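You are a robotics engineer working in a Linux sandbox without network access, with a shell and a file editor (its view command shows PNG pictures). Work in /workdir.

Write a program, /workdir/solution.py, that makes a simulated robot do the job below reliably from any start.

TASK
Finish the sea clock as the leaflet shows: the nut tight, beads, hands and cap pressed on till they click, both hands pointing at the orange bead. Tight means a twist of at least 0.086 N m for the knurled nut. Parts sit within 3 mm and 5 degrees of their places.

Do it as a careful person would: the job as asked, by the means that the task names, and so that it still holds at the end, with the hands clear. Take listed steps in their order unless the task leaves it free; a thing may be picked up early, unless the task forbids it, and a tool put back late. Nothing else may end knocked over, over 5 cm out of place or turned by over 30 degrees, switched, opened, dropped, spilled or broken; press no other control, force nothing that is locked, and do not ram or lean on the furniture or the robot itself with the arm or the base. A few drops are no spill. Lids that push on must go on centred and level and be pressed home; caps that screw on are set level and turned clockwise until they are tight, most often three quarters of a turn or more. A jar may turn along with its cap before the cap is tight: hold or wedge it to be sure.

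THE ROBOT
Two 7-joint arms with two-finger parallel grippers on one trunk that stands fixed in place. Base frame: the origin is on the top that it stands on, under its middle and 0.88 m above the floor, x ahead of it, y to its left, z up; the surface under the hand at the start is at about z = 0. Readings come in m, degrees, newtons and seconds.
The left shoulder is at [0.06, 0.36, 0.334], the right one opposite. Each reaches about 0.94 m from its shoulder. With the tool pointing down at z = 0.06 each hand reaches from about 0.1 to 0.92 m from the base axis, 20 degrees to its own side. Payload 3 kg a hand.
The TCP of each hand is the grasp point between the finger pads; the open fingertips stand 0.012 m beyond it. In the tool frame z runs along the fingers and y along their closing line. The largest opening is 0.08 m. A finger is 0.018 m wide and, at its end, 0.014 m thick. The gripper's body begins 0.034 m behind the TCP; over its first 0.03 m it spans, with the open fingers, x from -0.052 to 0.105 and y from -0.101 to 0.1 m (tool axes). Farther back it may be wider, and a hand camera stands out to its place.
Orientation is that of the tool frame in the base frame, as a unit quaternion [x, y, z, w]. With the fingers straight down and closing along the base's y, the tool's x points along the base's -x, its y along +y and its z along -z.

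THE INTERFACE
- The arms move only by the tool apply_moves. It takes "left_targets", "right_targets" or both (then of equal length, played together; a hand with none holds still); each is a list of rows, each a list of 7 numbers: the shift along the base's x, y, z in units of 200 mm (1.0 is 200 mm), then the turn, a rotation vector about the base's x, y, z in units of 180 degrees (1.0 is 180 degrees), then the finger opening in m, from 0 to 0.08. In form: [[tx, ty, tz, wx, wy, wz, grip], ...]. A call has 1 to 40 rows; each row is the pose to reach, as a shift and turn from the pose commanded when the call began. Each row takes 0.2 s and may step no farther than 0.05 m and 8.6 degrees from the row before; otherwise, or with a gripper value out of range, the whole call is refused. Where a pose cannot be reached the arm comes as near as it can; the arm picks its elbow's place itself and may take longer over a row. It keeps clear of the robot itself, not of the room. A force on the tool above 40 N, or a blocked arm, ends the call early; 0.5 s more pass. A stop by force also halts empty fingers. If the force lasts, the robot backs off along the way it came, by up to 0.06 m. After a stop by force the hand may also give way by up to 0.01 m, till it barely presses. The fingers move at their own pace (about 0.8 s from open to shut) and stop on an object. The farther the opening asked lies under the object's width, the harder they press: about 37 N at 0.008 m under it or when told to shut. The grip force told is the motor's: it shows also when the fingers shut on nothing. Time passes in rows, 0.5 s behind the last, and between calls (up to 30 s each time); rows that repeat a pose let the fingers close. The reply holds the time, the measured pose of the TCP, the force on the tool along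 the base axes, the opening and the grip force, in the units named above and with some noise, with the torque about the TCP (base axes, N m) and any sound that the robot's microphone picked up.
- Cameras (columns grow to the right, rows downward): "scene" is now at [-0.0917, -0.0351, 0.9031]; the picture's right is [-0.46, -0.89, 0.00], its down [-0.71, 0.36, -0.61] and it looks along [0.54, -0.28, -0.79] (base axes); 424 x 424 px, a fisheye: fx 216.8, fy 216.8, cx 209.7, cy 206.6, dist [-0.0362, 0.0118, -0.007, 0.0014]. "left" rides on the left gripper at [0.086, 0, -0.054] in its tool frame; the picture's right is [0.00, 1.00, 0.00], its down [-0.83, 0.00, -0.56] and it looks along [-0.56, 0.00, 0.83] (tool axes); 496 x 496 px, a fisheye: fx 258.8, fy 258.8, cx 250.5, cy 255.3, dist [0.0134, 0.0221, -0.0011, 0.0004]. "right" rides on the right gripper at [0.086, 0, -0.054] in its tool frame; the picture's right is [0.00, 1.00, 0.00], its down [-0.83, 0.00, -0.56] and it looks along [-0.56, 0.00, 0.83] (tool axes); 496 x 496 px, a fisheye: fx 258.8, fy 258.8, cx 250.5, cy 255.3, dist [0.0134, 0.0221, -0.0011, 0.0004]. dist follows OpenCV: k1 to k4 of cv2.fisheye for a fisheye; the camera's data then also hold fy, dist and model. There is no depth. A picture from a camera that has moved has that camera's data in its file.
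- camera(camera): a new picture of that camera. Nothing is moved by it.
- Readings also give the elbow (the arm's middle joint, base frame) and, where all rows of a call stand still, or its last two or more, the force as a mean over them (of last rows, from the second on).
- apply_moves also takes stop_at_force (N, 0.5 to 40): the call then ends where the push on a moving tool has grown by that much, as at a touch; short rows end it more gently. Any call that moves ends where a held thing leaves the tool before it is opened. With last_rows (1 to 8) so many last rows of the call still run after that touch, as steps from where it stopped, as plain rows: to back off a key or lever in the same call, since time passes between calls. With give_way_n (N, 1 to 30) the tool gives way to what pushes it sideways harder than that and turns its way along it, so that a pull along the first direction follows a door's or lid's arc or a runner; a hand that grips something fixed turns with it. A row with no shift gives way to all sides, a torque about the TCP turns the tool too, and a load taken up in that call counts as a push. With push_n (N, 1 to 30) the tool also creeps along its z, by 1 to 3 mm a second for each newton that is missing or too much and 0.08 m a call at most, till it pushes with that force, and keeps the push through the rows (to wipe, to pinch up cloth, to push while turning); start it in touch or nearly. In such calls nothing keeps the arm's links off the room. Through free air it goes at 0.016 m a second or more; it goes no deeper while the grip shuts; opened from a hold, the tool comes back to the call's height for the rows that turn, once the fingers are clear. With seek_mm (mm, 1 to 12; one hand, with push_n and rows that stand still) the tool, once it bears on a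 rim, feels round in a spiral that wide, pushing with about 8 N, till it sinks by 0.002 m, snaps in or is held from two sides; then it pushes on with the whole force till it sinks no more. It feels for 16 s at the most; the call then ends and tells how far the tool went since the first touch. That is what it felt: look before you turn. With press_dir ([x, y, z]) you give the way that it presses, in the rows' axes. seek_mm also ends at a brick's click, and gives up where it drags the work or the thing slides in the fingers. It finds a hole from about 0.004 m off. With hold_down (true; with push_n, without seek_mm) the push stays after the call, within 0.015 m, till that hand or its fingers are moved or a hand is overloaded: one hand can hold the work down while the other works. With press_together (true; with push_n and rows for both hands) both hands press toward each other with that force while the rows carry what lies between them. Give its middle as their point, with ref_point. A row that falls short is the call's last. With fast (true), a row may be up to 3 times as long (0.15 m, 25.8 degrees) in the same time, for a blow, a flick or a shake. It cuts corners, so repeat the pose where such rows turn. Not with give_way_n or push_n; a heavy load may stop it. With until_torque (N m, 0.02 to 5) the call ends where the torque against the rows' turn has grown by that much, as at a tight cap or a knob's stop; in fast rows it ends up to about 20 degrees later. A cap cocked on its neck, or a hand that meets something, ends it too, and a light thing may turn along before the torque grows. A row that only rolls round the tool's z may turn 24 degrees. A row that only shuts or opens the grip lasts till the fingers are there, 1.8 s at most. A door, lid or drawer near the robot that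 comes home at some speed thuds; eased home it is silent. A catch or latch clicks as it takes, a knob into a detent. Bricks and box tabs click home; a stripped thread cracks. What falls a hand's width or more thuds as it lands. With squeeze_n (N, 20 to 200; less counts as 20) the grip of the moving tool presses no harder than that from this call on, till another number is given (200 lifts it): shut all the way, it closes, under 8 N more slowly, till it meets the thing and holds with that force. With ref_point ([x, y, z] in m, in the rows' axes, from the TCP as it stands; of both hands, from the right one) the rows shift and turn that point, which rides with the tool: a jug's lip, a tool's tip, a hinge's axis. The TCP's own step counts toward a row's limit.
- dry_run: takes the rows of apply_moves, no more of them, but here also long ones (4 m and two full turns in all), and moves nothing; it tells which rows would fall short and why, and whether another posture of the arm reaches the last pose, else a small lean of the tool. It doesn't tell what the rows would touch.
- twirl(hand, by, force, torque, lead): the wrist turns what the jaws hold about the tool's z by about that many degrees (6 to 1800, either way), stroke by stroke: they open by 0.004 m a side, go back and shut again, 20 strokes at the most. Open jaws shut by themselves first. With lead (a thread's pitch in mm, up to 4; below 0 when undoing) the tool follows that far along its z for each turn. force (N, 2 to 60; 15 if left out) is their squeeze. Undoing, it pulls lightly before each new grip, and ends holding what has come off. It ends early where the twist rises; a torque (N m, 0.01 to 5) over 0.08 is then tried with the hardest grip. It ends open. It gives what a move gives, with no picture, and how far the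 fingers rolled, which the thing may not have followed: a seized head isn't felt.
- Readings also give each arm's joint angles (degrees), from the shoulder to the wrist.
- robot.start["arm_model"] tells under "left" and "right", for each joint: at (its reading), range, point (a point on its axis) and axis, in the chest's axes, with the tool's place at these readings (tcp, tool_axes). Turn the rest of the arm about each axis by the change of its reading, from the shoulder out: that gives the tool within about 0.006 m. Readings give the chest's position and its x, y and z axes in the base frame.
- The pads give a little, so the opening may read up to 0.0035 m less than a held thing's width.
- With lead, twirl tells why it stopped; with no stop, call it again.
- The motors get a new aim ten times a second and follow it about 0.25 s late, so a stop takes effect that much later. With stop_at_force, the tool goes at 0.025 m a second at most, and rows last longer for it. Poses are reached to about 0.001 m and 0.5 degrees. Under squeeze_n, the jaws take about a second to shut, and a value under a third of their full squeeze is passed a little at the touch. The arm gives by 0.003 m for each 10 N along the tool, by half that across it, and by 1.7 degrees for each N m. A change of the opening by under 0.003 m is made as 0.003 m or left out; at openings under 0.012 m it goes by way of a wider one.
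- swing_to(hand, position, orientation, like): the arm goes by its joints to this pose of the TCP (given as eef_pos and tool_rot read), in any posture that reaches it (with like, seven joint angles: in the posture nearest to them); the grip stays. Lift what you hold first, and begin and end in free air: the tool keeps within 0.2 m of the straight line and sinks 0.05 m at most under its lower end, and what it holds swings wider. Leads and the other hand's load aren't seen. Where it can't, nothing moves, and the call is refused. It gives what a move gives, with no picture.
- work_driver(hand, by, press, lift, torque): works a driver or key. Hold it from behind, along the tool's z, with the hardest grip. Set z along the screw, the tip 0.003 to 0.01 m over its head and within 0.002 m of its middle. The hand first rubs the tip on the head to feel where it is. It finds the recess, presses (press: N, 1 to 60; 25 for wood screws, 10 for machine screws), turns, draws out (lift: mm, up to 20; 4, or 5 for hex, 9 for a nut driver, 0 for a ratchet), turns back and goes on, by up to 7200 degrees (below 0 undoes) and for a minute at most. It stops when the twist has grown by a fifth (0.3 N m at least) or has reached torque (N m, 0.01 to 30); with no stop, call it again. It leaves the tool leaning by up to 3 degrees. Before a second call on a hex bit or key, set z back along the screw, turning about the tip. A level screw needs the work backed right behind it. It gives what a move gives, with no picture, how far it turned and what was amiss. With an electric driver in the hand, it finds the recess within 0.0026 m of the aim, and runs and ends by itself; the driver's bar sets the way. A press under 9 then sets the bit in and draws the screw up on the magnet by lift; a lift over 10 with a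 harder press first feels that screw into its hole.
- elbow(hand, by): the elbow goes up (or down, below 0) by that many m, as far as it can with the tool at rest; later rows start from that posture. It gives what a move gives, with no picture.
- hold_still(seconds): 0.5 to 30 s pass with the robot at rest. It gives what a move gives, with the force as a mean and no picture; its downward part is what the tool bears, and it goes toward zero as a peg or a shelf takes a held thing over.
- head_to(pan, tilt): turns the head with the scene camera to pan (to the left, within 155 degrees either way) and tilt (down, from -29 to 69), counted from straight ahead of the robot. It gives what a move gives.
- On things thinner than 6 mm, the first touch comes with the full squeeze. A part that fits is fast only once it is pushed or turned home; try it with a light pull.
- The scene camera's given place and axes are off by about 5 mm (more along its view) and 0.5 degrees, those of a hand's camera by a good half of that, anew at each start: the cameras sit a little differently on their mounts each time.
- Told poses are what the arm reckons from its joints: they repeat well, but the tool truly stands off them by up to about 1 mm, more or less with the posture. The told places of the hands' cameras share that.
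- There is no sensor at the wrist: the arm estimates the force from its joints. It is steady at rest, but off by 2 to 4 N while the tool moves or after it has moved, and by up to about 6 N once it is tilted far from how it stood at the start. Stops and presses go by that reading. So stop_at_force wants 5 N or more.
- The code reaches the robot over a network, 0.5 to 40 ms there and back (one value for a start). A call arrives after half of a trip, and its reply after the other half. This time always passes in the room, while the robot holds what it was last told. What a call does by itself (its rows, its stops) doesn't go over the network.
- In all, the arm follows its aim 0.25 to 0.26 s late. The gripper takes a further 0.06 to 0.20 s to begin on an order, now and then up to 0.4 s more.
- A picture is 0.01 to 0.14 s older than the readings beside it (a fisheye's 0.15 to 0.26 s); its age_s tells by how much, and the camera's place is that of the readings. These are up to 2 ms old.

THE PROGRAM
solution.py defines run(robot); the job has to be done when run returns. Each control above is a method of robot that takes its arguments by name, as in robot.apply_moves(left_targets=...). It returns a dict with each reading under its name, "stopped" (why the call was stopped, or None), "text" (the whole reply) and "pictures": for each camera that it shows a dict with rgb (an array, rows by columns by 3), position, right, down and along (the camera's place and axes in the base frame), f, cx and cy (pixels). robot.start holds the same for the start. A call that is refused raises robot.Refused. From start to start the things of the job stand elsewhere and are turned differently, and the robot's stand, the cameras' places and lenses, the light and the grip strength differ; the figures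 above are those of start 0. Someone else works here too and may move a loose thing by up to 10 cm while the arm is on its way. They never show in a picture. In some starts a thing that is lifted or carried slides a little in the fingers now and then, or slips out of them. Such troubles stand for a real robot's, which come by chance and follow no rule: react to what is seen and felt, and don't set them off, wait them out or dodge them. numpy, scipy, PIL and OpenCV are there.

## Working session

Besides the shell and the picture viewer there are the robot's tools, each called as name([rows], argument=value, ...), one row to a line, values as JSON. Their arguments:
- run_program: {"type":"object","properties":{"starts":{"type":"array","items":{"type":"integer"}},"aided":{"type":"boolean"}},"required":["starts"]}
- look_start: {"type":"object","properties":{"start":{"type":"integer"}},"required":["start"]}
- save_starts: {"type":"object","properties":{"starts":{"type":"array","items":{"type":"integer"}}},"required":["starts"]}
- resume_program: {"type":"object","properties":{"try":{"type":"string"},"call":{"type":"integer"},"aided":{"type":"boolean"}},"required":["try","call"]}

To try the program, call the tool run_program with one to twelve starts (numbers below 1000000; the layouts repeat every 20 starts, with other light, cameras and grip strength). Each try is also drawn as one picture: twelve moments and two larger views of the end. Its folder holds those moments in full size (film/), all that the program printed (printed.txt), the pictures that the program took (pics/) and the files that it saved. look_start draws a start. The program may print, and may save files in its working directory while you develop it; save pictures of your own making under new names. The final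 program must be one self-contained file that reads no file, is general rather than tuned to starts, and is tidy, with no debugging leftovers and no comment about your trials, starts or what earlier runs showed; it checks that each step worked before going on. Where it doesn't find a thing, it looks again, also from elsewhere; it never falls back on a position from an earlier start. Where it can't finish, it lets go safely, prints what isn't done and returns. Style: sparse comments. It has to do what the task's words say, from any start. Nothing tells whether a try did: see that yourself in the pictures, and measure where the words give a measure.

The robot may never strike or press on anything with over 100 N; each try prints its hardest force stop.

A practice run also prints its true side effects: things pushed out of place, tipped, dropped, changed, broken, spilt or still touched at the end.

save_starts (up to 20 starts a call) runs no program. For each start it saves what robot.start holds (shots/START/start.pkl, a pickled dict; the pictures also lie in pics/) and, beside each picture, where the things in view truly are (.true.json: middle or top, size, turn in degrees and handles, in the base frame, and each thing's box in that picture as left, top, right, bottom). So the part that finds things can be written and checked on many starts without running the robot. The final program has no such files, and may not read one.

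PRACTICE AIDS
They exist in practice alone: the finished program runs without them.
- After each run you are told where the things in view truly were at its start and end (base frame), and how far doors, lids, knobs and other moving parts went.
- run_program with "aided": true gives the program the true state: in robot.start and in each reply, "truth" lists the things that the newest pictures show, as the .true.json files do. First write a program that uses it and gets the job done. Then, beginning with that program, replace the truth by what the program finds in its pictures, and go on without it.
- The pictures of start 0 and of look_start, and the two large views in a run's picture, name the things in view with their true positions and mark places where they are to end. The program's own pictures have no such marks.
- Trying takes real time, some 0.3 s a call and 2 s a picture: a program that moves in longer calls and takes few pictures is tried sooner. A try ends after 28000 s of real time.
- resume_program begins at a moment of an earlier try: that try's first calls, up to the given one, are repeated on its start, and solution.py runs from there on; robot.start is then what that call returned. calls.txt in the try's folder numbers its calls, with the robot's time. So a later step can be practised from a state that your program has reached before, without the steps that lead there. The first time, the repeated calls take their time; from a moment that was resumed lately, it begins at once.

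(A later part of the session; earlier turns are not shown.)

```bash
cd /workdir && cat src/c_chain.py src/d_clock.py src/e_room.py; cat dev/spy.py dev/main.py dev/seq.py dev/snaps.py dev/show.sh
```

```text
class Chain:
    """Kinematics of one arm, from the robot's own arm model."""

    def __init__(self, start, hand):
        model, chest = start['arm_model'][hand], np.array(start['chest position'])
        self.at = np.array(model['at'])
        self.low, self.high = np.array(model['range']).T
        self.points = np.array(model['point']) + chest
        self.axes = np.array([a / np.linalg.norm(a) for a in np.array(model['axis'])])
        self.tcp = np.array(model['tcp']) + chest
        self.tool = np.array(model['tool_axes']).T
        self.shoulder = self.points[0]
        self.sense = np.sign(self.axes[0][2])

    def forward(self, q):
        R, t, points, axes = np.eye(3), np.zeros(3), [], []
        for p, a, d in zip(self.points, self.axes, q - self.at):
            points.append(R @ p + t)
            axes.append(R @ a)
            Q = turn(a, d)
            t, R = t + R @ (p - Q @ p), R @ Q
        return R @ self.tcp + t, R @ self.tool, np.array(points), np.array(axes)

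    def inverse(self, p, yaw, pitch=0.0):
        """Joint angles with the elbow up, or None."""
        R = attitude(yaw, pitch)
        out = p - 0.21 * R[:, 2] - self.shoulder
        swing, far = bearing(out), np.hypot(out[0], out[1])
        middle = (self.low[6] + self.high[6]) / 2
        roll = middle + wrap(self.sense * (swing - yaw) - middle)
        q = np.array([self.sense * swing, 150 * far - 58, 0, 195 - 130 * far, 0, 45, roll])
        rest, keep = q.copy(), np.diag([0.004, 0, 0.02, 0, 0.006, 0, 0])
        for step in range(40):
            tcp, tool, points, axes = self.forward(q)
            miss = np.r_[p - tcp, 0.3 * cv2.Rodrigues(R @ tool.T)[0].ravel()]
            if step > 8 and np.abs(miss).max() < 2e-4:
                return q
            J = np.vstack([np.cross(axes, tcp - points).T, 0.3 * axes.T])
            pull = keep @ keep * (step < 8)
            dq = np.linalg.solve(J.T @ J + pull + 1e-4 * np.eye(7), J.T @ miss - pull @ np.radians(q - rest))
            q = np.clip(q + np.clip(np.degrees(dq), -20, 20), self.low + 1.5, self.high - 1.5)
        return None


FACE_Z, FACE_RADIUS, DOT_RADIUS, PIN_RADIUS = 0.0353, 0.081, 0.0645, 0.066
DOT_HOURS = (1, 2, 4, 5, 7, 8, 10, 11)
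MOUNT_SPREAD = np.array([0.002] * 3 + [0.003] * 3 + [0.0004])


class Clock:
    """The middle of the face and the bearing of twelve o'clock."""

    def __init__(self, centre, noon):
        self.centre, self.noon = np.array(centre, float), noon

    def at(self, hour, radius):
        return self.centre + radius * heading(self.noon - 30 * hour)


def coolness(rgb):
    return (rgb[..., 1] + rgb[..., 2] - 2 * rgb[..., 0]) / (rgb.sum(-1) + 30)


def rough_noon(views, centre):
    """The painted sea deepens from sand to navy toward twelve o'clock."""
    near = grid([0, 0, 0], 0.07, 0.07, 0.002).reshape(-1, 3)
    near = near[np.linalg.norm(near, axis=1) < 0.07]
    slopes = []
    for view in views:
        seen = near[view.shows(centre + near)]
        rgb = view.sample(centre + seen)
        hue = (rgb[:, 2] - rgb[:, 1]) / (np.ptp(rgb, axis=1) + 10)
        slopes.append(np.linalg.lstsq(seen + UP, hue, rcond=None)[0])
    return bearing(np.median(slopes, axis=0))


def spot_clock(view):
    """The rough place of the clock, by its sea and its strip of sand."""
    step = 0.003
    points = grid([0.27, view.eye[1], FACE_Z], 0.24, 0.6, step)
    sea = np.clip((coolness(view.sample(points)) - 0.05) / 0.25, 0, 1).astype(np.float32)
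    near = grid([0, 0, 0], 0.096, 0.096, step)
    r = np.linalg.norm(near, axis=-1)
    best, centre = 0.5, None
    for noon in range(0, 360, 10):
        water = (r < FACE_RADIUS - 0.003) & (near @ heading(noon) > -0.043)
        dry = ~water & (r < 0.096)
        score = cv2.matchTemplate(sea, (water / water.sum() - dry / dry.sum()).astype(np.float32), cv2.TM_CCORR)
        i, j = np.unravel_index(score.argmax(), score.shape)
        if score[i, j] > best and view.shows(points[i + len(near) // 2, j + len(near) // 2]):
            best, centre = score[i, j], points[i + len(near) // 2, j + len(near) // 2]
    return None if centre is None else Clock(centre, rough_noon([view], centre))


def find_dots(view, clock, reach, twist):
    """(hour, pixel) of each painted dot that shows, searched round a guess of the clock's place."""
    step = 0.0004
    points = grid(clock.centre, 0.075 + reach, 0.075 + reach, step)
    red = np.sqrt(view.sample(points)[..., 0] + 10)
    core, fine = cv2.GaussianBlur(red, (0, 0), 2.0), cv2.GaussianBlur(red, (0, 0), 1.2)
    ring = np.zeros((21, 21), np.uint8)
    cv2.circle(ring, (10, 10), 9, 1)
    rise = np.clip(core - cv2.dilate(core, ring), 0, 1.5)
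    wide, n, mid = cv2.GaussianBlur(rise, (0, 0), 2.0), round(reach / step), len(points) // 2
    best = (-1.0, None)
    for noon in clock.noon + np.arange(-twist, twist + 0.1, 0.5):
        cells = np.array([mid + np.round(DOT_RADIUS / step * heading(noon - 30 * h)[:2]) for h in DOT_HOURS], int)
        score = sum(wide[i - n:i + n + 1, j - n:j + n + 1] for i, j in cells)
        if score.max() > best[0]:
            best = (score.max(), cells + np.unravel_index(score.argmax(), score.shape) - n)
    dots = []
    offsets = np.stack(np.mgrid[-11:12, -11:12], -1)
    distance = np.linalg.norm(offsets, axis=-1)
    for hour, (i, j) in zip(DOT_HOURS, best[1]):
        local = rise[i - 6:i + 7, j - 6:j + 7]
        if local.max() < 0.3 or not view.shows(points[i, j]):
            continue
        i, j = np.array([i, j]) + np.unravel_index(local.argmax(), local.shape) - 6
        patch = fine[i - 11:i + 12, j - 11:j + 12] ** 2
        floor = np.median(patch[distance > 8.5])
        weight = np.clip((patch - floor) / (patch[11, 11] - floor) - 0.35, 0, 0.4) * (distance < 8.5)
        shift = (weight[..., None] * offsets).sum((0, 1)) / weight.sum()
        dots.append((hour, view.project(points[i, j] + np.r_[shift * step, 0])))
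    return dots


def fit_clock(sightings, clock, mount=()):
    """Fits the clock, and the camera's mount if one is given, to (view, dots) pairs; also gives the misses in pixels."""
    def unpack(x):
        return Clock([x[0], x[1], FACE_Z], np.degrees(x[2]))

    def misses(x):
        out = []
        for view, dots in sightings:
            if len(mount):
                view.correct(x[3:])
            places = np.array([unpack(x).at(hour, DOT_RADIUS) for hour, _ in dots])
            out.append((view.project(places) - [pixel for _, pixel in dots]).ravel() / 0.3)
        return np.concatenate(out + [x[3:] / MOUNT_SPREAD[:len(mount)]])

    x = np.r_[clock.centre[:2], np.radians(clock.noon), mount]
    for loss in ('soft_l1', 'cauchy'):
        x = least_squares(misses, x, loss=loss, f_scale=1.5, x_scale=0.001).x
    pixels = misses(x)[:2 * sum(len(dots) for _, dots in sightings)].reshape(-1, 2)
    return unpack(x), x[3:], 0.3 * np.linalg.norm(pixels, axis=1)


def fit_mount(views, centre, mount):
    """The clock and the camera's mount from views all round, or None if too little of the clock shows."""
    if len(views) < 3:
        return None
    clock = Clock(centre, rough_noon(views, centre))
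    for reach, twist in ((0.012, 12), (0.006, 4), (0.002, 1.5)):
        sightings = [(view, find_dots(view, clock, reach, twist)) for view in views]
        sightings = [(view, dots) for view, dots in sightings if len(dots) > 1]
        if len(sightings) < 3:
            return None
        clock, mount, misses = fit_clock(sightings, clock, mount)
    log('CALIB', np.round(clock.centre * 1000, 2), round(clock.noon, 2), np.round(mount[:3] * 1000, 2), np.round(np.degrees(mount[3:6]), 2), np.round(mount[6] * 1000, 2), len(views), len(misses), np.round(np.median(misses), 2))
    return (clock, mount) if (misses < 0.8).sum() >= max(16, 0.7 * len(misses)) else None


BOARD_Z, BOARD_HALF = 0.009, np.array([0.1, 0.29])
BASES = np.array([[0.06, 0.36, 0.0], [0.06, -0.36, 0.0]])

# Room left to the things round the board, in its axes.
# Boxes: x from, x to, y from, y to, height, rise along x. Posts: x, y, radius, height.
BENCH_BOXES = np.array([
    [0.105, 1.0, -0.30, 0.19, 0.01, 1.45],
    [-0.13, 1.0, 0.37, 1.0, 0.028, 0.0],
    [0.02, 1.0, 0.41, 1.0, 0.4, 0.0],
    [0.035, 1.0, -1.0, -0.295, 0.105, 0.0],
    [-0.005, 1.0, -1.0, -0.35, 0.05, 0.0],
    [0.21, 1.0, -1.0, 1.0, 1.0, 0.0],
    [-0.28, 1.0, 0.59, 1.0, 1.0, 0.0],
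])
BENCH_POSTS = (
    (0.168, 0.24, 0.06, 0.025), (0.168, 0.24, 0.055, 0.05), (0.168, 0.24, 0.051, 0.071), (0.168, 0.24, 0.035, 0.1),
    (0.114, 0.405, 0.025, 0.055),
)


def warmth(rgb):
    return (rgb[..., 0] - rgb[..., 2]) / (rgb[..., 0] + rgb[..., 2] + 20)


class Board:
    def __init__(self, centre, yaw):
        self.centre, self.yaw, self.axes = at_height(centre, 0), yaw, turn(UP, yaw)

    def local(self, points):
        return (points - self.centre) @ self.axes

    def at(self, x, y, z=BOARD_Z):
        return self.centre + self.axes @ [x, y, z]

    def inset(self, points):
        """How far inside the board's edge the points lie."""
        return (BOARD_HALF - np.abs(self.local(points)[..., :2])).min(-1)


def fit_board(views, guesses, gap):
    """Fits the board's outline to the edge between wood and cloth, from the best of the guesses."""
    warm = [blur(warmth(view.rgb), 0.8) for view in views]
    along = np.linspace(-0.96, 0.96, 60)
    rim = np.concatenate([np.c_[np.full(60, s), along, np.zeros(60)] for s in (-1, 1)]
                         + [np.c_[along[::2], np.full(30, s), np.zeros(30)] for s in (-1, 1)])
    outward = np.trunc(rim)
    rim = rim * np.r_[BOARD_HALF, 0] + BOARD_Z * UP

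    def contrast(board, gap):
        points = board.centre + np.array([rim - gap * outward, rim + gap * outward]) @ board.axes.T
        steps = np.array([np.subtract(*view.sample(points, image)) for view, image in zip(views, warm)])
        return np.clip(steps, 0, 0.25)[seen].mean()

    seen = np.array([view.shows(guesses[len(guesses) // 2].at(0, 0, 0) + rim) for view in views])
    board = max(guesses, key=lambda board: contrast(board, gap))
    while gap > 0.0009:
        steps = np.stack(np.mgrid[-2:3, -2:3, -1:2], -1).reshape(-1, 3) * [gap / 3, gap / 3, gap * 100]
        board = max((Board(board.centre + step, board.yaw + step[2]) for step in steps), key=lambda b: contrast(b, gap))
        gap /= 2
    return board if contrast(board, 0.005) > 0.06 else None


def block(x, y, z, step):
    """Points that fill a box."""
    spans = [np.linspace(a, b, int(np.ceil(abs(b - a) / step)) + 1) for a, b in (x, y, z)]
    return np.stack(np.meshgrid(*spans), -1).reshape(-1, 3)


FINGER = np.concatenate([
    block((-0.009, 0.009), (0, 0.014), (0.012, -0.004), 0.005),
    block((-0.012, 0.012), (0.012, 0.027), (-0.018, -0.032), 0.012),
])
BODY = np.concatenate([
    block((-0.019, 0.019), (-0.103, 0.103), (-0.034, -0.034), 0.011),
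    block((-0.029, 0.029), (-0.103, 0.103), (-0.1, -0.06), 0.03),
    block((-0.053, -0.03), (-0.017, 0.017), (-0.081, -0.044), 0.012),
    block((-0.04, 0.04), (-0.088, -0.05), (-0.15, -0.112), 0.04),
    [[x, y, z] for y in (-0.013, 0, 0.013)
     for x, z in ((0.091, -0.049), (0.108, -0.072), (0.074, -0.061), (0.091, -0.084), (0.06, -0.075), (0.04, -0.082))],
    [r * heading(a) + [0, 0, z] for a in range(0, 360, 30) for r, z in ((0.047, -0.11), (0.062, -0.18), (0.062, -0.26))],
])


def fingers(opening):
    one = FINGER + [0, opening / 2, 0]
    return np.concatenate([one, one * [1, -1, 1]])


class Room:
    """What a hand has to keep clear of; posts are upright cylinders (x, y, radius, top)."""

    def __init__(self, board, posts):
        self.board = board
        self.posts = np.array(posts + [[*board.at(x, y)[:2], radius, top] for x, y, radius, top in BENCH_POSTS])
        slab = [[-BOARD_HALF[0], BOARD_HALF[0], -BOARD_HALF[1], BOARD_HALF[1], BOARD_Z, 0], [-9, 9, -9, 9, 0, 0]]
        self.boxes = np.concatenate([BENCH_BOXES, slab])

    def distances(self, points):
        x, y, z = self.board.local(points).T[:, :, None]
        x0, x1, y0, y1, top, rise = self.boxes.T
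        aside = np.maximum(np.maximum(x0 - x, x - x1), np.maximum(y0 - y, y - y1))
        boxes = np.maximum(aside, (z - top - rise * (x - x0)) / np.hypot(1, rise))
        aside = np.linalg.norm(points[:, None, :2] - self.posts[:, :2], axis=-1) - self.posts[:, 2]
        return np.minimum(boxes.min(1), np.maximum(aside, z - self.posts[:, 3]).min(1))

    def gaps(self, p, R, opening):
        """The least distances of the fingers and of the rest of the hand from anything."""
        return [self.distances(p + points @ R.T).min() for points in (fingers(opening), BODY)]


import pickle
LOG, TAG, T0 = [], [''], time.time()
LOGFILE = open('log.txt', 'w')
def log(*a): print(*a, file=LOGFILE); LOGFILE.flush()
class Spy:
    """Logs every call; development only."""
    def __init__(s, robot):
        s.robot, s.start, s.Refused, s.n, s.state = robot, robot.start, robot.Refused, 0, robot.start
        s.truth = robot.start.get('truth')
    def __getattr__(s, name):
        def call(**kw):
            hand = kw.get('hand') or kw.get('camera') or ('left' if 'left_targets' in kw else 'right')
            try: r = getattr(s.robot, name)(**kw)
            except s.Refused as e:
                s.n += 1; log('   #%d' % s.n, name, hand[0], 'REFUSED', e, np.round(kw.get('position', []), 3)); raise
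            s.n += 1
            if r.get('truth'): s.truth = r['truth']
            if name == 'camera':
                v = dict(r['pictures'][hand]); v.update(hand=hand, tag=TAG[0], truth=r.get('truth'), n=s.n); v['rgb'] = np.asarray(v['rgb'], np.uint8)
                v['state'] = {k: x for k, x in s.state.items() if k not in ('pictures', 'truth', 'arm_model')}
                LOG.append(v); log('   #%d' % s.n, 'camera', hand[0], len(LOG) - 1, TAG[0])
            elif name == 'dry_run':
                if 'every row' not in r['text']: log('   #%d' % s.n, 'dry', r['text'][:200].replace('\n', ' | '))
            else:
                s.state = r
                keep = [l[:110] for l in r['text'].split('\n') if not l.startswith(('left_', 'right_', 'chest', 'head', 'left j', 'right j', 't:', 'stops so far'))]
                R = Rotation.from_quat(r[hand + '_tool_rot']).as_matrix()
                opts = {k: v for k, v in kw.items() if k not in ('hand', 'position', 'orientation', 'like', 'left_targets', 'right_targets')}
                log('   #%d' % s.n, name[:5], hand[0], 't%.0f/%.0f' % (r['t'], time.time() - T0), np.round(np.array(r[hand + '_eef_pos']) * 1000, 1).tolist(), 'yaw %.1f pitch %.1f' % (bearing(R[:, 1]) - 90, np.degrees(np.arcsin(R[2, 0]))),
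                      'F', r[hand + '_force'], 'Tz', r[hand + '_ft_torque'][2], 'w %.1f' % (1000 * r[hand + '_grip_width']), opts or '', keep or '')
            return r
        return call
def things(r, name=None):
    t = r['things'] if isinstance(r, dict) else r
    return [x for x in t if name is None or x['name'] == name]
def dump(): pickle.dump(LOG, open('views.pkl', 'wb'))
def finish(job):
    W = job.watch; META = {a.hand: a.mount for a in W.arms}
    if W.scene: META.update(board=(W.scene.board.centre, W.scene.board.yaw), clock_right=(W.scene.clock.centre, W.scene.clock.noon))
    LOG.append(dict(tag='meta', **META)); dump()
Part.__str__ = lambda p: '%s %.2f %s T%d%s%s' % (p.kind.name, p.score, np.round(p.centre * 1000, 1).tolist(), np.degrees(np.arccos(np.clip(p.axis[2], -1, 1))), '' if p.upright else ' az %d' % bearing(p.axis), '' if p.blade is None else ' pt %.1f' % bearing(p.blade))
_run, _Job, JOBS = run, Job, []
def Job(robot):
    JOBS.append(_Job(robot)); return JOBS[0]
def run(robot):
    try:
        _run(Spy(robot))
    finally:
        finish(JOBS[0]); log('END', time.process_time(), time.time() - T0)
import sys,json,glob,os,numpy as np
d='runs/'+sys.argv[1]; lo,hi=int(sys.argv[2]),int(sys.argv[3]); out=[]; t0=0
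k=-1; F=sorted((f for f in glob.glob(d+'/pics/*.json') if not os.path.basename(f).startswith('000_')),key=lambda f:int(os.path.basename(f).split('_')[0]))
for l in open(d+'/calls.txt'):
    n,t,_,name=l.split()[:4]; n=int(n); dt=float(t)-t0; t0=float(t)
    k+=name=='camera'
    if not lo<=n<=hi: continue
    if name=='camera':
        f=F[k]; p=json.load(open(f))
        R=np.column_stack([p['right'],p['down'],p['along']])@np.array([[0,1,0],[-.8273,0,-.5617],[-.5617,0,.8273]]); tcp=np.array(p['position'])-R@[.086,0,-.054]
        out.append('[%d%s %d,%d,%d y%d p%d]'%(n,os.path.basename(f).split('_')[1][0],*np.round(tcp*1000),round((np.degrees(np.arctan2(R[1,1],R[0,1]))+90)%360-180),round(np.degrees(np.arcsin(R[2,0])))))
    else: out.append(name[0]+('%.1f'%dt if name[0] in 'as' and len(sys.argv)>4 else ''))
print(''.join(out))
import glob,re,sys
tot={}
for d in sorted(sum((glob.glob('runs/'+g) for g in sys.argv[1:]),[])):
    try: L=open(d+'/log.txt').read()
    except: continue
    secs=L.split('========= ')[1:]
    for i,sec in enumerate(secs):
        name=sec.split('\n')[0]
        if name in('washer','nut'): continue
        rows=[(l,re.search(r'pitch (\S+) F (\[.*?\]).* w ([\d.]+)',l)) for l in sec.split('\n')]
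        snap=[k for k,(l,m) in enumerate(rows) if 'heard: snap' in l]
        felt=[k for k,(l,m) in enumerate(rows) if l.startswith('FELT')]
        if snap:
            m=rows[snap[0]][1]; key=('tips' if float(m[3])<10 else 'grip',round(float(m[1])/5)*5); tot[key]=tot.get(key,0)+1
        for k in felt:
            seg=[(l,m) for l,m in rows[max(k-30,0):k] if m and float(m[3])<10]
            sn=[j for j,(l,m) in enumerate(seg) if 'snap' in l]
            F=eval(seg[sn[0]-1][1][2]) if sn else max((eval(m[2]) for l,m in seg),key=lambda f:f[2])
            if not sn or abs(float(seg[-1][1][1]))>5 or F[2]>16: print(d[5:],name[:5],name[-10:-8],'pitch',round(float(seg[-1][1][1])),'SNAP' if sn else 'none',F,rows[k][0])
print(sorted(tot.items()))
#!/bin/bash
# usage: show.sh RUN [FROM_REGEX [N [all]]]
f=$(ls -d runs/$1*/ | head -1)log.txt
if [ -n "$4" ]; then X='^zzz'; else X=' swing \| camera '; fi
awk "/${2:-.}/{f=1} f" $f | grep -v '^left_\|^right_\|^chest\|^head\|^t: \|^fingers rolled\|^strokes\|^stopped: ' | grep -v "$X" | sed "s/np.float64//g; s/'stop_at_force'/saf/; s/'squeeze_n'/sq/; s/, 'press_dir': \[0, 0, -1\]//; s/   #/#/; s/ apply / /; s/ pitch / p/; s/ yaw / y/; s/, /,/g" | cut -c1-210 | head -${3:-100}
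```

```bash
cd /workdir && ls runs | tail -20; python dev/seq.py 047_start119 440 480 t; echo; cat runs/047_start119/printed.txt; echo; sed -n 455,475p runs/047_start119/calls.txt; echo; python dev/seq.py 047_start108 1 2000 t | grep -o '.\{200\}da[4-9]\.[0-9].\{200\}'; cat runs/047_start108/printed.txt
```

```text
046_start65
046_start67
046_start69
046_start71
046_start73
046_start78
047_start101
047_start103
047_start104
047_start106
047_start108
047_start110
047_start112
047_start115
047_start117
047_start119
048_start108
048_start110
048_start119
049_start119
s2.4s1.1d[443l 182,5,115 y-124 p0][444l 182,5,115 y-124 p0]a0.8a0.9a2.4[448l 182,4,75 y-124 p0]a0.8a0.7a0.8a0.7a0.7a0.8a0.9a1.5[457l 182,5,115 y-124 p0]a1.2s1.4s2.5[461l 276,-273,115 y-60 p0]da6.9da6.9[466l 224,-275,115 y-150 p0]s1.5[468l 166,-168,115 y-150 p0]s3.9s1.0[471l 242,-239,115 y-15 p0]a2.2s1.0da1.2[476l 231,-199,60 y-15 p0]a0.7a1.8a0.9a2.5

white bead at 9 o'clock: it is no longer there
The clock is finished.

455 789.7 s apply_moves
456 791.2 s apply_moves
457 791.6 s camera
458 792.8 s apply_moves
459 794.2 s swing_to
460 796.7 s swing_to
461 797.0 s camera
462 797.3 s dry_run
463 804.2 s apply_moves
464 804.3 s dry_run
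465 811.2 s apply_moves
466 811.6 s camera
467 813.1 s swing_to
468 813.4 s camera
469 817.3 s swing_to
470 818.3 s swing_to
471 818.6 s camera
472 820.8 s apply_moves
473 821.8 s swing_to
474 821.8 s dry_run
475 823.0 s apply_moves

1.1a3.5a0.7a1.9a1.6[554l 282,-21,117 y6 p0]a1.4s1.9s1.2[558l 298,-279,115 y0 p0]s1.1s2.9s2.7s2.9[563l 274,-237,115 y90 p0]s1.1s2.3[566l 158,-164,114 y150 p0]s1.6s2.1[569l 170,-216,115 y75 p20]a5.9s3.2da6.9da1.2[576l 212,-280,60 y-170 p-15]a0.9a1.7a1.1a2.6s2.8da1.4a2.1a0.9a2.3a1.2s1.5[589l 286,-95,115 y90 p0]s1.1[591l 335,-124,115 y105 p0]s2.4[593l 204,-84,115 y165 p0]s2.1[595l 194,-124,115 y105 p0]a2.1
white bead at 3 o'clock: it is no longer there
short hand: it slipped out of the fingers
The clock is finished.
```

```bash
cd /workdir && grep -l "REFUSED" runs/*/log.txt | wc -l; grep -h "REFUSED" runs/*/log.txt | cut -c1-230 | sed 's/#[0-9]* //' | tail -30; echo; grep -H "force on the tool\|blocked\|above 40\|overload" runs/04*/log.txt | cut -c1-260 | head -20
```

```text
55
   swing_to r REFUSED it found no way there; nothing moved [0.228 0.263 0.115]
   swing_to l REFUSED it found no way there; nothing moved [ 0.242 -0.276  0.115]
   swing_to l REFUSED it found no way there; nothing moved [ 0.226 -0.278  0.165]
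   swing_to l REFUSED it found no way there; nothing moved [ 0.226 -0.278  0.115]
   swing_to r REFUSED it found no way there; nothing moved [0.204 0.284 0.165]
   swing_to r REFUSED it found no way there; nothing moved [0.204 0.284 0.115]
   swing_to r REFUSED it found no way there; nothing moved [0.227 0.263 0.115]
   swing_to r REFUSED it found no way there; nothing moved [0.203 0.285 0.165]
   swing_to r REFUSED it found no way there; nothing moved [0.203 0.285 0.115]
   swing_to l REFUSED it found no way there; nothing moved [ 0.239 -0.301  0.115]
   swing_to l REFUSED it found no way there; nothing moved [ 0.224 -0.258  0.115]
   swing_to l REFUSED it found no way there; nothing moved [ 0.188 -0.244  0.115]
   swing_to r REFUSED it found no way there; nothing moved [0.197 0.285 0.115]
   swing_to l REFUSED it found no way there; nothing moved [ 0.211 -0.3    0.115]
   swing_to l REFUSED it found no way there; nothing moved [ 0.201 -0.28   0.115]
   swing_to r REFUSED it found no way there; nothing moved [0.209 0.247 0.115]
   swing_to l REFUSED it found no way there; nothing moved [ 0.179 -0.3    0.115]
   swing_to l REFUSED it found no way there; nothing moved [ 0.212 -0.279  0.115]
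   swing_to r REFUSED it found no way there; nothing moved [0.258 0.306 0.115]
   swing_to r REFUSED it found no way there; nothing moved [0.257 0.307 0.115]
   swing_to r REFUSED it found no way there; nothing moved [0.257 0.307 0.115]
   swing_to r REFUSED it found no way there; nothing moved [0.257 0.307 0.115]
   swing_to r REFUSED it found no way there; nothing moved [0.26  0.307 0.115]
   swing_to r REFUSED it found no way there; nothing moved [0.197 0.287 0.115]
   swing_to r REFUSED it found no way there; nothing moved [0.19  0.288 0.115]
   swing_to r REFUSED it found no way there; nothing moved [0.254 0.306 0.115]
   swing_to r REFUSED it found no way there; nothing moved [0.254 0.305 0.115]
   swing_to r REFUSED it found no way there; nothing moved [0.254 0.304 0.115]
   swing_to l REFUSED it found no way there; nothing moved [ 0.225 -0.276  0.165]
   swing_to l REFUSED it found no way there; nothing moved [ 0.225 -0.276  0.115]

runs/040_start40/log.txt:   #69 apply r t88/108 [269.3, 3.8, 56.7] yaw 0.1 pitch -0.1 F [-0.7, -0.4, -0.1] Tz 0.01 w 20.5 {'stop_at_force': 6} ['stopped in row 18 (right hand): the force on the tool changed by as much as was asked; the commanded pose now ']
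runs/040_start40/log.txt:   #91 apply r t133/194 [267.7, 6.1, 61.4] yaw 0.1 pitch 0.0 F [0.6, -0.9, -1.0] Tz 0.03 w 23.1 {'stop_at_force': 6} ['stopped in row 17 (right hand): the force on the tool changed by as much as was asked; the commanded pose now ']
runs/040_start40/log.txt:   #129 apply r t384/567 [266.5, -3.9, 59.2] yaw 0.0 pitch 0.1 F [0.9, -0.6, 1.1] Tz 0.13 w 12.0 {'stop_at_force': 6} ['stopped in row 9 (right hand): the force on the tool changed by as much as was asked; the commanded pose now l']
runs/040_start40/log.txt:   #216 apply r t501/713 [258.6, 62.1, 55.0] yaw 75.0 pitch -0.1 F [-0.9, -0.7, 0.4] Tz 0.06 w 13.5 {'stop_at_force': 6} ['stopped in row 5 (right hand): the force on the tool changed by as much as was asked; the commanded pose now l']
runs/040_start40/log.txt:   #248 apply r t550/799 [327.5, 8.7, 54.9] yaw -14.8 pitch -0.0 F [-0.3, -0.3, -0.7] Tz 0.09 w 13.5 {'stop_at_force': 6} ['stopped in row 5 (right hand): the force on the tool changed by as much as was asked; the commanded pose now l'
runs/040_start40/log.txt:   #365 apply l t698/991 [262.4, -4.6, 71.9] yaw 31.6 pitch 0.1 F [0.1, -0.6, 1.2] Tz -0.03 w 13.8 {'stop_at_force': 6} ['stopped in row 12 (left hand): the force on the tool changed by as much as was asked; the commanded pose now l']
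runs/040_start40/log.txt:   #399 apply l t746/1069 [264.6, -0.1, 87.1] yaw 33.2 pitch -0.1 F [0.8, 0.8, 1.5] Tz -0.04 w 14.0 {'stop_at_force': 6} ['stopped in row 5 (left hand): the force on the tool changed by as much as was asked; the commanded pose now li']
runs/040_start40/log.txt:   #491 apply l t850/1203 [263.9, 0.2, 92.7] yaw 0.1 pitch -0.0 F [0.4, 0.7, 2.8] Tz 0.3 w 0.0 {'stop_at_force': 6} ['stopped in row 6 (left hand): the force on the tool changed by as much as was asked; the commanded pose now li']
runs/040_start50/log.txt:   #206 apply r t540/743 [257.8, 303.8, 59.3] yaw -224.9 pitch 0.1 F [-0.6, -0.3, -0.1] Tz 0.17 w 11.9 {'stop_at_force': 6} ['stopped in row 9 (right hand): the force on the tool changed by as much as was asked; the commanded pose now 
runs/040_start50/log.txt:   #336 apply r t736/977 [253.4, 370.4, 56.0] yaw 30.1 pitch 15.0 F [0.6, 0.1, -0.4] Tz 0.06 w 14.0 {'stop_at_force': 6} ['stopped in row 5 (right hand): the force on the tool changed by as much as was asked; the commanded pose now l']
runs/040_start50/log.txt:   #760 apply r t1390/1683 [262.8, 237.3, 56.2] yaw -119.7 pitch 0.0 F [0.5, 0.2, 0.8] Tz 0.1 w 15.0 {'stop_at_force': 6} ['stopped in row 5 (right hand): the force on the tool changed by as much as was asked; the commanded pose now l'
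runs/041_start21/log.txt:   #84 apply r t110/119 [270.1, -11.6, 59.5] yaw -0.1 pitch 0.0 F [0.3, 0.0, 0.7] Tz -0.07 w 21.8 {'stop_at_force': 6} ['stopped in row 17 (right hand): the force on the tool changed by as much as was asked; the commanded pose now ']
runs/041_start21/log.txt:   #105 apply r t329/484 [269.9, -13.5, 59.1] yaw 0.0 pitch 0.2 F [0.6, 0.2, 1.3] Tz -0.02 w 12.0 {'stop_at_force': 6} ['stopped in row 9 (right hand): the force on the tool changed by as much as was asked; the commanded pose now l']
runs/042_start43/log.txt:   #64 apply r t80/112 [289.4, 41.3, 56.0] yaw 0.1 pitch 0.1 F [-0.8, 0.2, -1.1] Tz -0.05 w 21.1 {'stop_at_force': 6} ['stopped in row 18 (right hand): the force on the tool changed by as much as was asked; the commanded pose now ']
runs/042_start43/log.txt:   #70 apply r t102/171 [266.3, -108.4, 22.0] yaw -269.9 pitch 0.2 F [-0.5, 0.1, -0.6] Tz 0.11 w 20.8 {'stop_at_force': 6} ['stopped in row 8 (right hand): the force on the tool changed by as much as was asked; the commanded pose now l
runs/042_start43/log.txt:   #89 apply r t126/205 [268.5, -107.1, 21.6] yaw -269.8 pitch -0.0 F [1.0, 0.5, -0.2] Tz 0.12 w 29.0 {'stop_at_force': 7} ['stopped in row 7 (right hand): the force on the tool changed by as much as was asked; the commanded pose now l
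runs/042_start43/log.txt:   #97 apply r t139/232 [286.2, 38.9, 59.2] yaw 0.1 pitch -0.0 F [0.0, 0.5, -1.6] Tz -0.01 w 20.8 {'stop_at_force': 6} ['stopped in row 18 (right hand): the force on the tool changed by as much as was asked; the commanded pose now ']
runs/042_start43/log.txt:   #124 apply r t180/301 [266.2, -108.2, 21.7] yaw -269.8 pitch -0.2 F [-0.1, 0.5, -0.8] Tz 0.0 w 30.0 {'stop_at_force': 7} ['stopped in row 7 (right hand): the force on the tool changed by as much as was asked; the commanded pose now 
runs/042_start43/log.txt:   #132 apply r t194/326 [278.4, 41.1, 59.2] yaw 0.1 pitch 0.1 F [0.1, 0.8, -0.9] Tz 0.07 w 20.5 {'stop_at_force': 6} ['stopped in row 19 (right hand): the force on the tool changed by as much as was asked; the commanded pose now ']
runs/042_start43/log.txt:   #154 apply r t223/368 [278.4, 42.0, 62.4] yaw 0.2 pitch 0.1 F [0.3, 0.6, -0.9] Tz 0.07 w 22.1 {'stop_at_force': 6} ['stopped in row 17 (right hand): the force on the tool changed by as much as was asked; the commanded pose now ']
```

```bash
cd /workdir && cat > solution.py <<'E'
def run(robot):
    print(robot.start['text'])
E
python -c "import solution"
```

```text
(no output)
```

resume_program(try="047_start119", call=465)

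```text
start 119: the program ran to its end; ended at 811 s after 0 calls; force stops 0; side effects: none; picture: runs/050_start119/film.png
truly, at the start (base frame, m): clock face middle [0.181, 0.001, 0.041], turned -12.0 degrees; washer middle [0.324, 0.137, 0.019], turned -90.0 degrees; knurled nut middle [0.242, 0.132, 0.014], turned -177.0 degrees; short hand middle [0.254, -0.121, 0.014], turned -90.0 degrees; long hand middle [0.298, -0.182, 0.014], turned -90.0 degrees; spindle cap middle [0.232, -0.2, 0.015], turned -96.0 degrees; orange hour bead middle [0.325, 0.257, 0.015], turned -90.0 degrees; white hour bead middle [0.327, 0.219, 0.015], turned -36.0 degrees; white hour bead middle [0.203, 0.285, 0.015], turned 8.0 degrees; white hour bead middle [0.19, 0.232, 0.015], turned 147.0 degrees; resin stirrer head middle [0.396, 0.45, 0.299], slid to 0.0 (shut 0.0, open 0.11); resin stirrer paddle middle [0.348, 0.45, 0.184], turned to 0.0 degrees (shut 0.0, open 360.0); sea clock leaflet middle [0.533, -0.056, 0.133], turned -89.0 degrees; paint shaker plug middle [0.673, 0.15, 0.24], turned -90.0 degrees; paint shaker rubber cup middle [0.453, 0.23, 0.082], slid to -0.0 (shut 0.0, open 0.004); resin stirrer power switch middle [0.399, 0.398, 0.035], turned to -0.0 degrees (shut 0.0, open 40.0)
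truly, at the end (base frame, m): clock face middle [0.183, 0.003, 0.041], turned -11.0 degrees; short hand middle [0.186, 0.022, 0.052], turned -10.0 degrees; long hand middle [0.189, 0.034, 0.062], turned -12.0 degrees; spindle cap middle [0.233, -0.2, 0.015], turned -96.0 degrees; orange hour bead middle [0.196, 0.068, 0.041], turned -114.0 degrees; white hour bead middle [0.247, -0.01, 0.041], turned 7.0 degrees; ultraviolet lamp tray middle [0.375, -0.42, 0.019], slid to 0.0 (shut 0.0, open 0.13); ultraviolet lamp middle [0.418, -0.42, 0.048], turned -90.0 degrees; ultraviolet lamp start button middle [0.368, -0.485, 0.1], slid to -0.0 (shut 0.0, open 0.003); ink bottle middle [0.565, -0.397, 0.578], turned -108.0 degrees; ink bottle middle [0.568, -0.35, 0.578], turned -110.0 degrees; ink bottle middle [0.569, -0.303, 0.578], turned -58.0 degrees; ink bottle middle [0.567, -0.445, 0.578], turned -112.0 degrees; ink bottle middle [0.567, -0.252, 0.578], turned -100.0 degrees; ink bottle middle [0.567, -0.493, 0.578], turned -91.0 degrees; clock making board middle [0.256, 0.003, 0.011], turned -90.0 degrees
truly, parts that move: resin stirrer head slides from 0 (shut) to 110 (open) mm: 0 at the start, 0 to 0 on the way, 0 at the end; resin stirrer paddle turns from 0 (shut) to 360 (open) degrees: 0 at the start, 0 to 0 on the way, 0 at the end; paint shaker rubber cup slides from 0 (shut) to 4 (open) mm: -0 at the start, -0 to -0 on the way, -0 at the end; resin stirrer power switch turns from 0 (shut) to 40 (open) degrees: -0 at the start, -0 to -0 on the way, -0 at the end; resin bench first stack first drawer slides from 0 (shut) to 380 (open) mm: 0 at the start, 0 to 0 on the way, 0 at the end; ultraviolet lamp tray slides from 0 (shut) to 130 (open) mm: 0 at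 the start, 0 to 0 on the way, 0 at the end; ultraviolet lamp start button slides from 0 (shut) to 3 (open) mm: -0 at the start, -0 to -0 on the way, -0 at the end
t: 810.6
left_eef_pos: [0.225, -0.2764, 0.1152]
left_tool_rot: [0.966, 0.258, 0.0, -0.002]
left_force: [-1.6, -0.8, 0.4]
left_ft_torque: [0.04, -0.18, 0.15]
left_grip_width: 0.08
left_gripper_force: 0.1
left_joint angles: [55.2, 37.2, 22.5, 101.6, -19.2, 45.1, -62.8]
left_elbow: [0.1778, 0.1351, 0.5391]
right_eef_pos: [0.3008, -0.3601, 0.6197]
right_tool_rot: [0.0, 1.0, -0.001, -0.001]
right_force: [0.5, 2.3, -0.7]
right_ft_torque: [-0.17, 0.12, -0.15]
right_grip_width: 0.08
right_gripper_force: 0.1
right_joint angles: [0.2, -46.9, -0.1, 115.5, -0.1, 111.5, 0.1]
right_elbow: [-0.1139, -0.3609, 0.6101]
left joints allow a turn about the tool's z of: [60.0, -20.0]
chest position: [0.0001, 0.0001, 0.3339]
chest axes: [[1.0, 0.0, 0.0], [0.0, 1.0, 0.0], [0.0, 0.0, 1.0]]
head pan, tilt: [9.0, 68.8]
```

```bash
cd /workdir && python dev/seq.py 047_start119 470 2000 t; echo; echo; python dev/seq.py 047_start108 480 2000 t
```

```text
s1.0[471l 242,-239,115 y-15 p0]a2.2s1.0da1.2[476l 231,-199,60 y-15 p0]a0.7a1.8a0.9a2.5s1.9s1.0d[484l 181,4,114 y-15 p0]a0.8a0.9a1.3a0.8a0.7a0.8a0.7a0.7a0.8a0.7a1.4a1.4[497l 181,5,115 y-15 p0]s1.8s1.7s1.5


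[480l 336,-271,135 y0 p0]s1.2[482l 286,-219,135 y0 p20]s1.3[484l 336,-168,135 y0 p0]s1.3[486l 285,-116,135 y0 p20]s1.3[488l 335,-64,135 y0 p0]s1.3[490l 286,-11,135 y0 p20]s1.3[492l 335,41,134 y0 p0]s1.2[494l 286,92,135 y0 p20]s1.3[496l 335,144,135 y0 p0]s1.2[498l 286,196,135 y0 p20]s1.0[500l 346,248,135 y0 p10]s8.4s1.6[503l 281,-159,115 y0 p0]a1.5s3.2da1.1[508l 195,-159,60 y-116 p0]a0.8a1.7a1.1a2.6s3.2d[515l 282,-23,115 y5 p0][516l 282,-23,115 y5 p0]a0.8a0.9a1.4[520l 282,-23,87 y5 p0]a1.2a1.5a2.9a0.7a1.4a1.7[527l 281,-21,117 y5 p0]a1.5s2.0[530l 360,-217,115 y0 p0]a1.7s2.0da1.2[535l 274,-217,60 y-62 p0]a0.7a1.8a0.9a2.5s2.1d[542l 282,-22,115 y5 p0][543l 282,-22,115 y5 p0]a0.8a0.9a1.5[547l 282,-22,87 y5 p0]a0.8a1.1a3.5a0.7a1.9a1.6[554l 282,-21,117 y6 p0]a1.4s1.9s1.2[558l 298,-279,115 y0 p0]s1.1s2.9s2.7s2.9[563l 274,-237,115 y90 p0]s1.1s2.3[566l 158,-164,114 y150 p0]s1.6s2.1[569l 170,-216,115 y75 p20]a5.9s3.2da6.9da1.2[576l 212,-280,60 y-170 p-15]a0.9a1.7a1.1a2.6s2.8da1.4a2.1a0.9a2.3a1.2s1.5[589l 286,-95,115 y90 p0]s1.1[591l 335,-124,115 y105 p0]s2.4[593l 204,-84,115 y165 p0]s2.1[595l 194,-124,115 y105 p0]a2.1s1.3da1.1[600l 287,-182,60 y115 p0]a0.8a1.7a1.1a2.6s3.5s3.5d[608l 281,-22,115 y0 p0]a0.8a0.9a1.5a1.1a0.7a0.7a0.8a0.7a0.7a0.7a1.6a1.3[621l 281,-21,116 y0 p0]s1.8s1.7s1.6
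```

```bash
cd /workdir && tail -5 runs/047_start119/calls.txt; tail -3 runs/047_start108/calls.txt; grep -h "stops so far" runs/*/log.txt runs/*/printed.txt | head; cat > solution.py <<'E'
def run(robot):
    print('\n'.join(l for l in robot.start['text'].split('\n') if not l.startswith(('right', 'chest', 'head'))))
E
```

```text
496 843.5 s apply_moves
497 843.8 s camera
498 845.6 s swing_to
499 847.3 s swing_to
500 848.8 s swing_to
622 1045.4 s swing_to
623 1047.1 s swing_to
624 1048.7 s swing_to
park t 101.0 [0.28, 0.0889, 0.2437] [0.009, 1.0, 0.0, 0.003] F [0.1, -2.6, -0.5] T [0.14, 0.13, 0.07] w 0.0799 0.1 stop stopped in row 1 (left hand): the arm was blocked (forearm on something outside); the commanded pose is now the measured one ['the left forearm leant on something, up to 24 N', 'hardest press of base, trunk or arm so far: 113 N', 'stops so far: 2', 'stopped in row 1 (left hand): the arm was blocked (forearm on something outside); the commanded pose is now the measured one']
at washer t 7.3 [0.3529, 0.1248, 0.0326] j7 32.3 F [0.2, -1.1, 0.5] T [0.13, 0.01, -0.05] w 0.036 0.5 ['stops so far: 1, the hardest at 40 N', 'stopped in row 3 (left hand): the force on the tool passed its limit at 40 N (the readings are from after the stop); the commanded pose is now the measured one']
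grip t 10.3 [0.353, 0.1248, 0.0326] j7 31.9 F [2.2, -1.2, 2.7] T [0.04, 0.2, -0.07] w 0.0058 18.9 ['stops so far: 1, the hardest at 40 N']
over t 12.8 [0.2695, 0.0032, 0.0956] j7 39.6 F [2.1, 0.1, -2.1] T [-0.07, 0.38, 0.03] w 0.0004 0.2 ['stops so far: 1, the hardest at 40 N']
down t 14.3 [0.2691, 0.0036, 0.0853] j7 42.3 F [1.8, -0.8, -1.0] T [-0.01, 0.32, -0.1] w 0.0004 0.1 ['stops so far: 2, the hardest at 40 N', 'stopped in row 5 (left hand): the force on the tool passed its limit at 40 N (the readings are from after the stop); the commanded pose is now the measured one']
open t 16.1 [0.2692, 0.0036, 0.0853] j7 42.3 F [2.0, -0.7, -1.0] T [-0.03, 0.34, -0.1] w 0.0356 0.0 ['stops so far: 2, the hardest at 40 N']
at nut t 21.0 [0.2971, 0.1246, 0.0222] j7 45.5 F [1.0, -0.6, -0.2] T [-0.03, 0.11, -0.02] w 0.0356 0.1 ['stops so far: 2, the hardest at 40 N']
grip t 23.1 [0.2971, 0.1246, 0.0222] j7 45.5 F [1.0, -0.5, -0.2] T [-0.04, 0.11, -0.03] w 0.022 28.7 ['stops so far: 2, the hardest at 40 N']
over t 26.2 [0.2694, 0.0033, 0.0945] j7 43.0 F [0.4, -1.6, -1.8] T [0.03, 0.07, 0.11] w 0.022 28.8 ['stops so far: 2, the hardest at 40 N']
down t 31.0 [0.2693, 0.0041, 0.0567] j7 53.1 F [1.7, -1.1, 0.1] T [0.03, 0.32, -0.05] w 0.022 29.1 ['stops so far: 2, the hardest at 40 N', "stopped in row 21 (left hand): the force on the tool changed by as much as was asked; the commanded pose now lies on the row's line, as far along as the tool got"]
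```

resume_program(try="047_start119", call=500)

```text
start 119: the program ran to its end; ended at 848 s after 0 calls; force stops 0; side effects: none; picture: runs/051_start119/film.png
truly, at the start (base frame, m): clock face middle [0.181, 0.001, 0.041], turned -12.0 degrees; washer middle [0.324, 0.137, 0.019], turned -90.0 degrees; knurled nut middle [0.242, 0.132, 0.014], turned -177.0 degrees; short hand middle [0.254, -0.121, 0.014], turned -90.0 degrees; long hand middle [0.298, -0.182, 0.014], turned -90.0 degrees; spindle cap middle [0.232, -0.2, 0.015], turned -96.0 degrees; orange hour bead middle [0.325, 0.257, 0.015], turned -90.0 degrees; white hour bead middle [0.327, 0.219, 0.015], turned -36.0 degrees; white hour bead middle [0.203, 0.285, 0.015], turned 8.0 degrees; white hour bead middle [0.19, 0.232, 0.015], turned 147.0 degrees; resin stirrer head middle [0.396, 0.45, 0.299], slid to 0.0 (shut 0.0, open 0.11); resin stirrer paddle middle [0.348, 0.45, 0.184], turned to 0.0 degrees (shut 0.0, open 360.0); sea clock leaflet middle [0.533, -0.056, 0.133], turned -89.0 degrees; paint shaker plug middle [0.673, 0.15, 0.24], turned -90.0 degrees; paint shaker rubber cup middle [0.453, 0.23, 0.082], slid to -0.0 (shut 0.0, open 0.004); resin stirrer power switch middle [0.399, 0.398, 0.035], turned to -0.0 degrees (shut 0.0, open 40.0)
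truly, at the end (base frame, m): clock face middle [0.183, 0.004, 0.041], turned -12.0 degrees; washer middle [0.182, 0.004, 0.036], turned -111.0 degrees; knurled nut middle [0.183, 0.004, 0.042], turned 171.0 degrees; short hand middle [0.186, 0.023, 0.052], turned -10.0 degrees; long hand middle [0.191, 0.034, 0.062], turned -15.0 degrees; spindle cap middle [0.183, 0.004, 0.073], turned -95.0 degrees; orange hour bead middle [0.196, 0.069, 0.041], turned -114.0 degrees; white hour bead middle [0.247, -0.009, 0.041], turned 7.0 degrees; white hour bead middle [0.169, -0.061, 0.042], turned 62.0 degrees; white hour bead middle [0.118, 0.017, 0.042], turned 136.0 degrees; ink bottle middle [0.565, -0.397, 0.578], turned -108.0 degrees; ink bottle middle [0.568, -0.35, 0.578], turned -110.0 degrees; ink bottle middle [0.569, -0.303, 0.578], turned -58.0 degrees; ink bottle middle [0.567, -0.445, 0.578], turned -112.0 degrees; ink bottle middle [0.567, -0.252, 0.578], turned -100.0 degrees; ink bottle middle [0.567, -0.493, 0.578], turned -91.0 degrees
truly, parts that move: resin stirrer head slides from 0 (shut) to 110 (open) mm: 0 at the start, 0 to 0 on the way, 0 at the end; resin stirrer paddle turns from 0 (shut) to 360 (open) degrees: 0 at the start, 0 to 0 on the way, 0 at the end; paint shaker rubber cup slides from 0 (shut) to 4 (open) mm: -0 at the start, -0 to -0 on the way, -0 at the end; resin stirrer power switch turns from 0 (shut) to 40 (open) degrees: -0 at the start, -0 to -0 on the way, -0 at the end; ultraviolet lamp tray slides from 0 (shut) to 130 (open) mm: 0 at the start, 0 to 0 on the way, 0 at the end; ultraviolet lamp start button slides from 0 (shut) to 3 (open) mm: -0 at the start, -0 to -0 on the way, -0 at the end
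t: 847.8
left_eef_pos: [0.3003, 0.3605, 0.6202]
left_tool_rot: [-0.001, 1.0, -0.002, 0.0]
left_force: [-2.9, -1.2, -0.2]
left_ft_torque: [0.04, -0.34, 0.05]
left_grip_width: 0.0209
left_gripper_force: 0.1
left_joint angles: [0.1, -47.0, -0.2, 115.6, 0.1, 111.4, 0.1]
left_elbow: [-0.1152, 0.3601, 0.6101]
```

```bash
cd /workdir && for r in runs/047_*; do echo $r; grep -v "^$" $r/printed.txt | sort | uniq -c; done; python dev/seq.py 047_start119 60 442 t; ls runs/047_start119
```

```text
runs/047_start101
      1 The clock is finished.
      1 orange bead at 12 o'clock: it slipped out of the fingers
      1 white bead at 9 o'clock: it slipped out of the fingers
runs/047_start103
      1 The clock is finished.
      1 cap: it slipped out of the fingers
runs/047_start104
      1 The clock is finished.
      1 white bead at 9 o'clock: it slipped out of the fingers
runs/047_start106
      1 The clock is finished.
runs/047_start108
      1 The clock is finished.
      1 short hand: it slipped out of the fingers
      1 white bead at 3 o'clock: it is no longer there
runs/047_start110
      1 Not done: nut, orange bead at 12 o'clock, white bead at 3 o'clock, white bead at 6 o'clock, white bead at 9 o'clock, short hand, long hand, cap
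      1 Stopped: it would not go on
     14 nut: it is no longer there
runs/047_start112
      1 The clock is finished.
      1 orange bead at 12 o'clock: it slipped out of the fingers
      1 white bead at 9 o'clock: it slipped out of the fingers
runs/047_start115
      1 The clock is finished.
      1 white bead at 6 o'clock: it is no longer there
runs/047_start117
      1 The clock is finished.
      1 nut: it is no longer there
runs/047_start119
      1 The clock is finished.
      1 white bead at 9 o'clock: it is no longer there
a3.0s2.5s2.4da1.1[65r 324,139,63 y5 p0]a0.7a1.8a1.3a2.4s1.7d[72r 182,2,115 y-15 p0]a0.8a1.2a4.1a1.2a0.9a1.9[79r 182,2,117 y-15 p0]a1.2s1.6[82r 326,110,115 y-15 p0]a3.2s1.0da1.1[87r 244,133,61 y-5 p0]a0.8a1.7a1.0a2.5s1.5d[94r 182,2,115 y-15 p0]a0.8a1.0a4.2a0.9a1.8[100r 182,3,116 y-15 p0]a1.5a0.8a0.9a1.8a0.9tttta0.9a2.0[112r 182,2,115 y15 p0]a1.1s1.4d[116r 182,2,115 y-15 p0]a0.8a1.1a1.7a1.2tta1.3a1.7a1.4s1.1d[128r 182,3,115 y-15 p0]a0.8a1.3a2.4a0.8a0.7a0.7a0.8a0.9a2.0[138r 182,2,115 y-15 p0]a1.4s3.1s3.0s3.0[143r 325,173,115 y-90 p0]a2.0s2.5s2.4da1.2[149r 326,259,60 y130 p0]a0.9a1.7a1.2a2.5s2.1d[156r 196,67,115 y105 p0]a0.8a1.5a1.6a1.2a2.5a0.7a1.0a1.9[165r 195,67,118 y105 p0]a1.4s2.5[168r 305,303,115 y105 p0]s3.0s1.0[171r 352,290,115 y15 p0]s1.0s2.5[174r 304,236,115 y90 p0]s1.9[176r 342,284,115 y135 p0]a2.5s2.7s2.6da1.2[182r 323,224,60 y-30 p0]a0.9a1.7a1.0a2.5s2.2d[189r 241,-11,115 y15 p0]a0.8a1.6a1.5a1.2a6.5a0.7a0.8a0.7a0.7a0.8a0.7a1.5a1.9[203r 240,-11,117 y15 p0]a1.4s1.7s1.6[207r 290,286,115 y0 p0]s1.6[209r 221,274,115 y0 p20]s1.5[211r 305,213,115 y0 p0]s1.8[213r 330,264,115 y-45 p0]a5.4s3.4da7.0da7.0da1.1[222r 204,286,61 y155 p-15]a0.7a1.8a0.9a2.5s1.8da1.3a2.4a0.9a2.3a1.2s1.5[235r 256,219,115 y90 p0]s2.0[237r 246,221,115 y45 p0]s1.9[239r 316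,122,115 y45 p0]s2.8[241r 304,244,116 y105 p0]a2.4s1.5da1.2[246r 256,135,61 y105 p0]a0.7a1.8a0.9a2.5s3.6d[253r 170,-62,116 y-135 p0]a0.8a1.5a1.6a1.2a0.7a0.9a2.0[261r 169,-62,115 y-135 p0]a1.4s1.6s1.3[265r 168,150,115 y-105 p0]s2.3[267r 147,185,116 y-60 p20]s2.9s2.9s2.8[271r 297,161,115 y0 p0]s1.8[273r 312,217,115 y-45 p0]a2.3s2.1da1.1[278r 191,233,62 y-45 p30]a1.0a1.5s2.1[282r 243,-57,115 y-45 p0]a1.2s2.8[285r 314,-257,135 y0 p10]s1.1[287r 255,-204,136 y0 p20]s1.3[289r 305,-153,135 y0 p0]s1.2[291r 256,-100,136 y0 p20]s1.2[293r 305,-48,135 y0 p0]s1.3[295r 255,4,136 y0 p20]s1.3[297r 306,56,135 y0 p0]s1.4[299r 256,108,135 y0 p20]s1.3[301r 306,160,135 y0 p0]s1.3[303r 256,212,135 y0 p20]s1.3[305r 306,264,135 y0 p0]s7.8[307r 268,167,115 y0 p0]s1.1[309r 194,161,115 y0 p0]s1.5[311r 296,120,115 y15 p0]s1.8[313r 310,176,115 y-30 p0]a2.6s2.2da1.2[318r 182,166,62 y25 p30]a0.8a1.7a0.9a2.4s1.6d[325r 118,16,116 y30 p30]s1.4[327r 257,46,115 y30 p0]s1.4da0.8a1.5a1.6a1.2a0.7a0.7a0.8a0.7a0.7a0.8a1.3a2.0[342r 118,16,116 y30 p30]a1.2s1.5[345r 220,-21,115 y30 p0]a1.8s2.7d[349r 119,17,115 y-45 p30]s2.8[351r 244,-57,116 y-45 p0]s2.7da0.7a1.3a2.3a0.7a0.8a0.7a0.7a0.8a0.7a0.8a0.7a0.7a0.8a0.9a0.7a2.6a1.9[371r 120,16,115 y-45 p30]a1.4s2.7[374r 229,-42,115 y15 p0]s2.0s1.8s1.6s1.7s1.6s1.7[381l 183,4,115 y-11 p0]s2.0[383l 194,-13,130 y-56 p30]s1.8[385l 238,29,115 y-66 p0]s1.1[387l 165,30,115 y-76 p0]s1.3s1.5[390l 230,-51,130 y-131 p30]s1.8s1.4[393l 183,4,115 y-171 p0]s2.7[395l 183,4,115 y109 p0]s1.5[397l 214,-37,115 y105 p0]a1.7s3.0da1.2[402l 234,-119,60 y-158 p0]a0.8a1.7a0.9a2.6s2.4s1.1d[410l 182,4,115 y-79 p0][411l 182,4,115 y-79 p0]a0.8a1.0a3.3[415l 182,4,64 y-79 p0]a0.8a0.8a0.7a0.8a0.8a0.7a0.7a1.0a1.7[425l 182,4,115 y-78 p0]a1.5s1.2s2.2[429l 290,-264,115 y-75 p0]a1.7s2.2s2.2da1.1[435l 266,-181,60 y157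 p0]a0.8a1.7a1.2a2.5s2.4s1.1d
calls.txt
film
film.png
pics
printed.txt
solution.py
```

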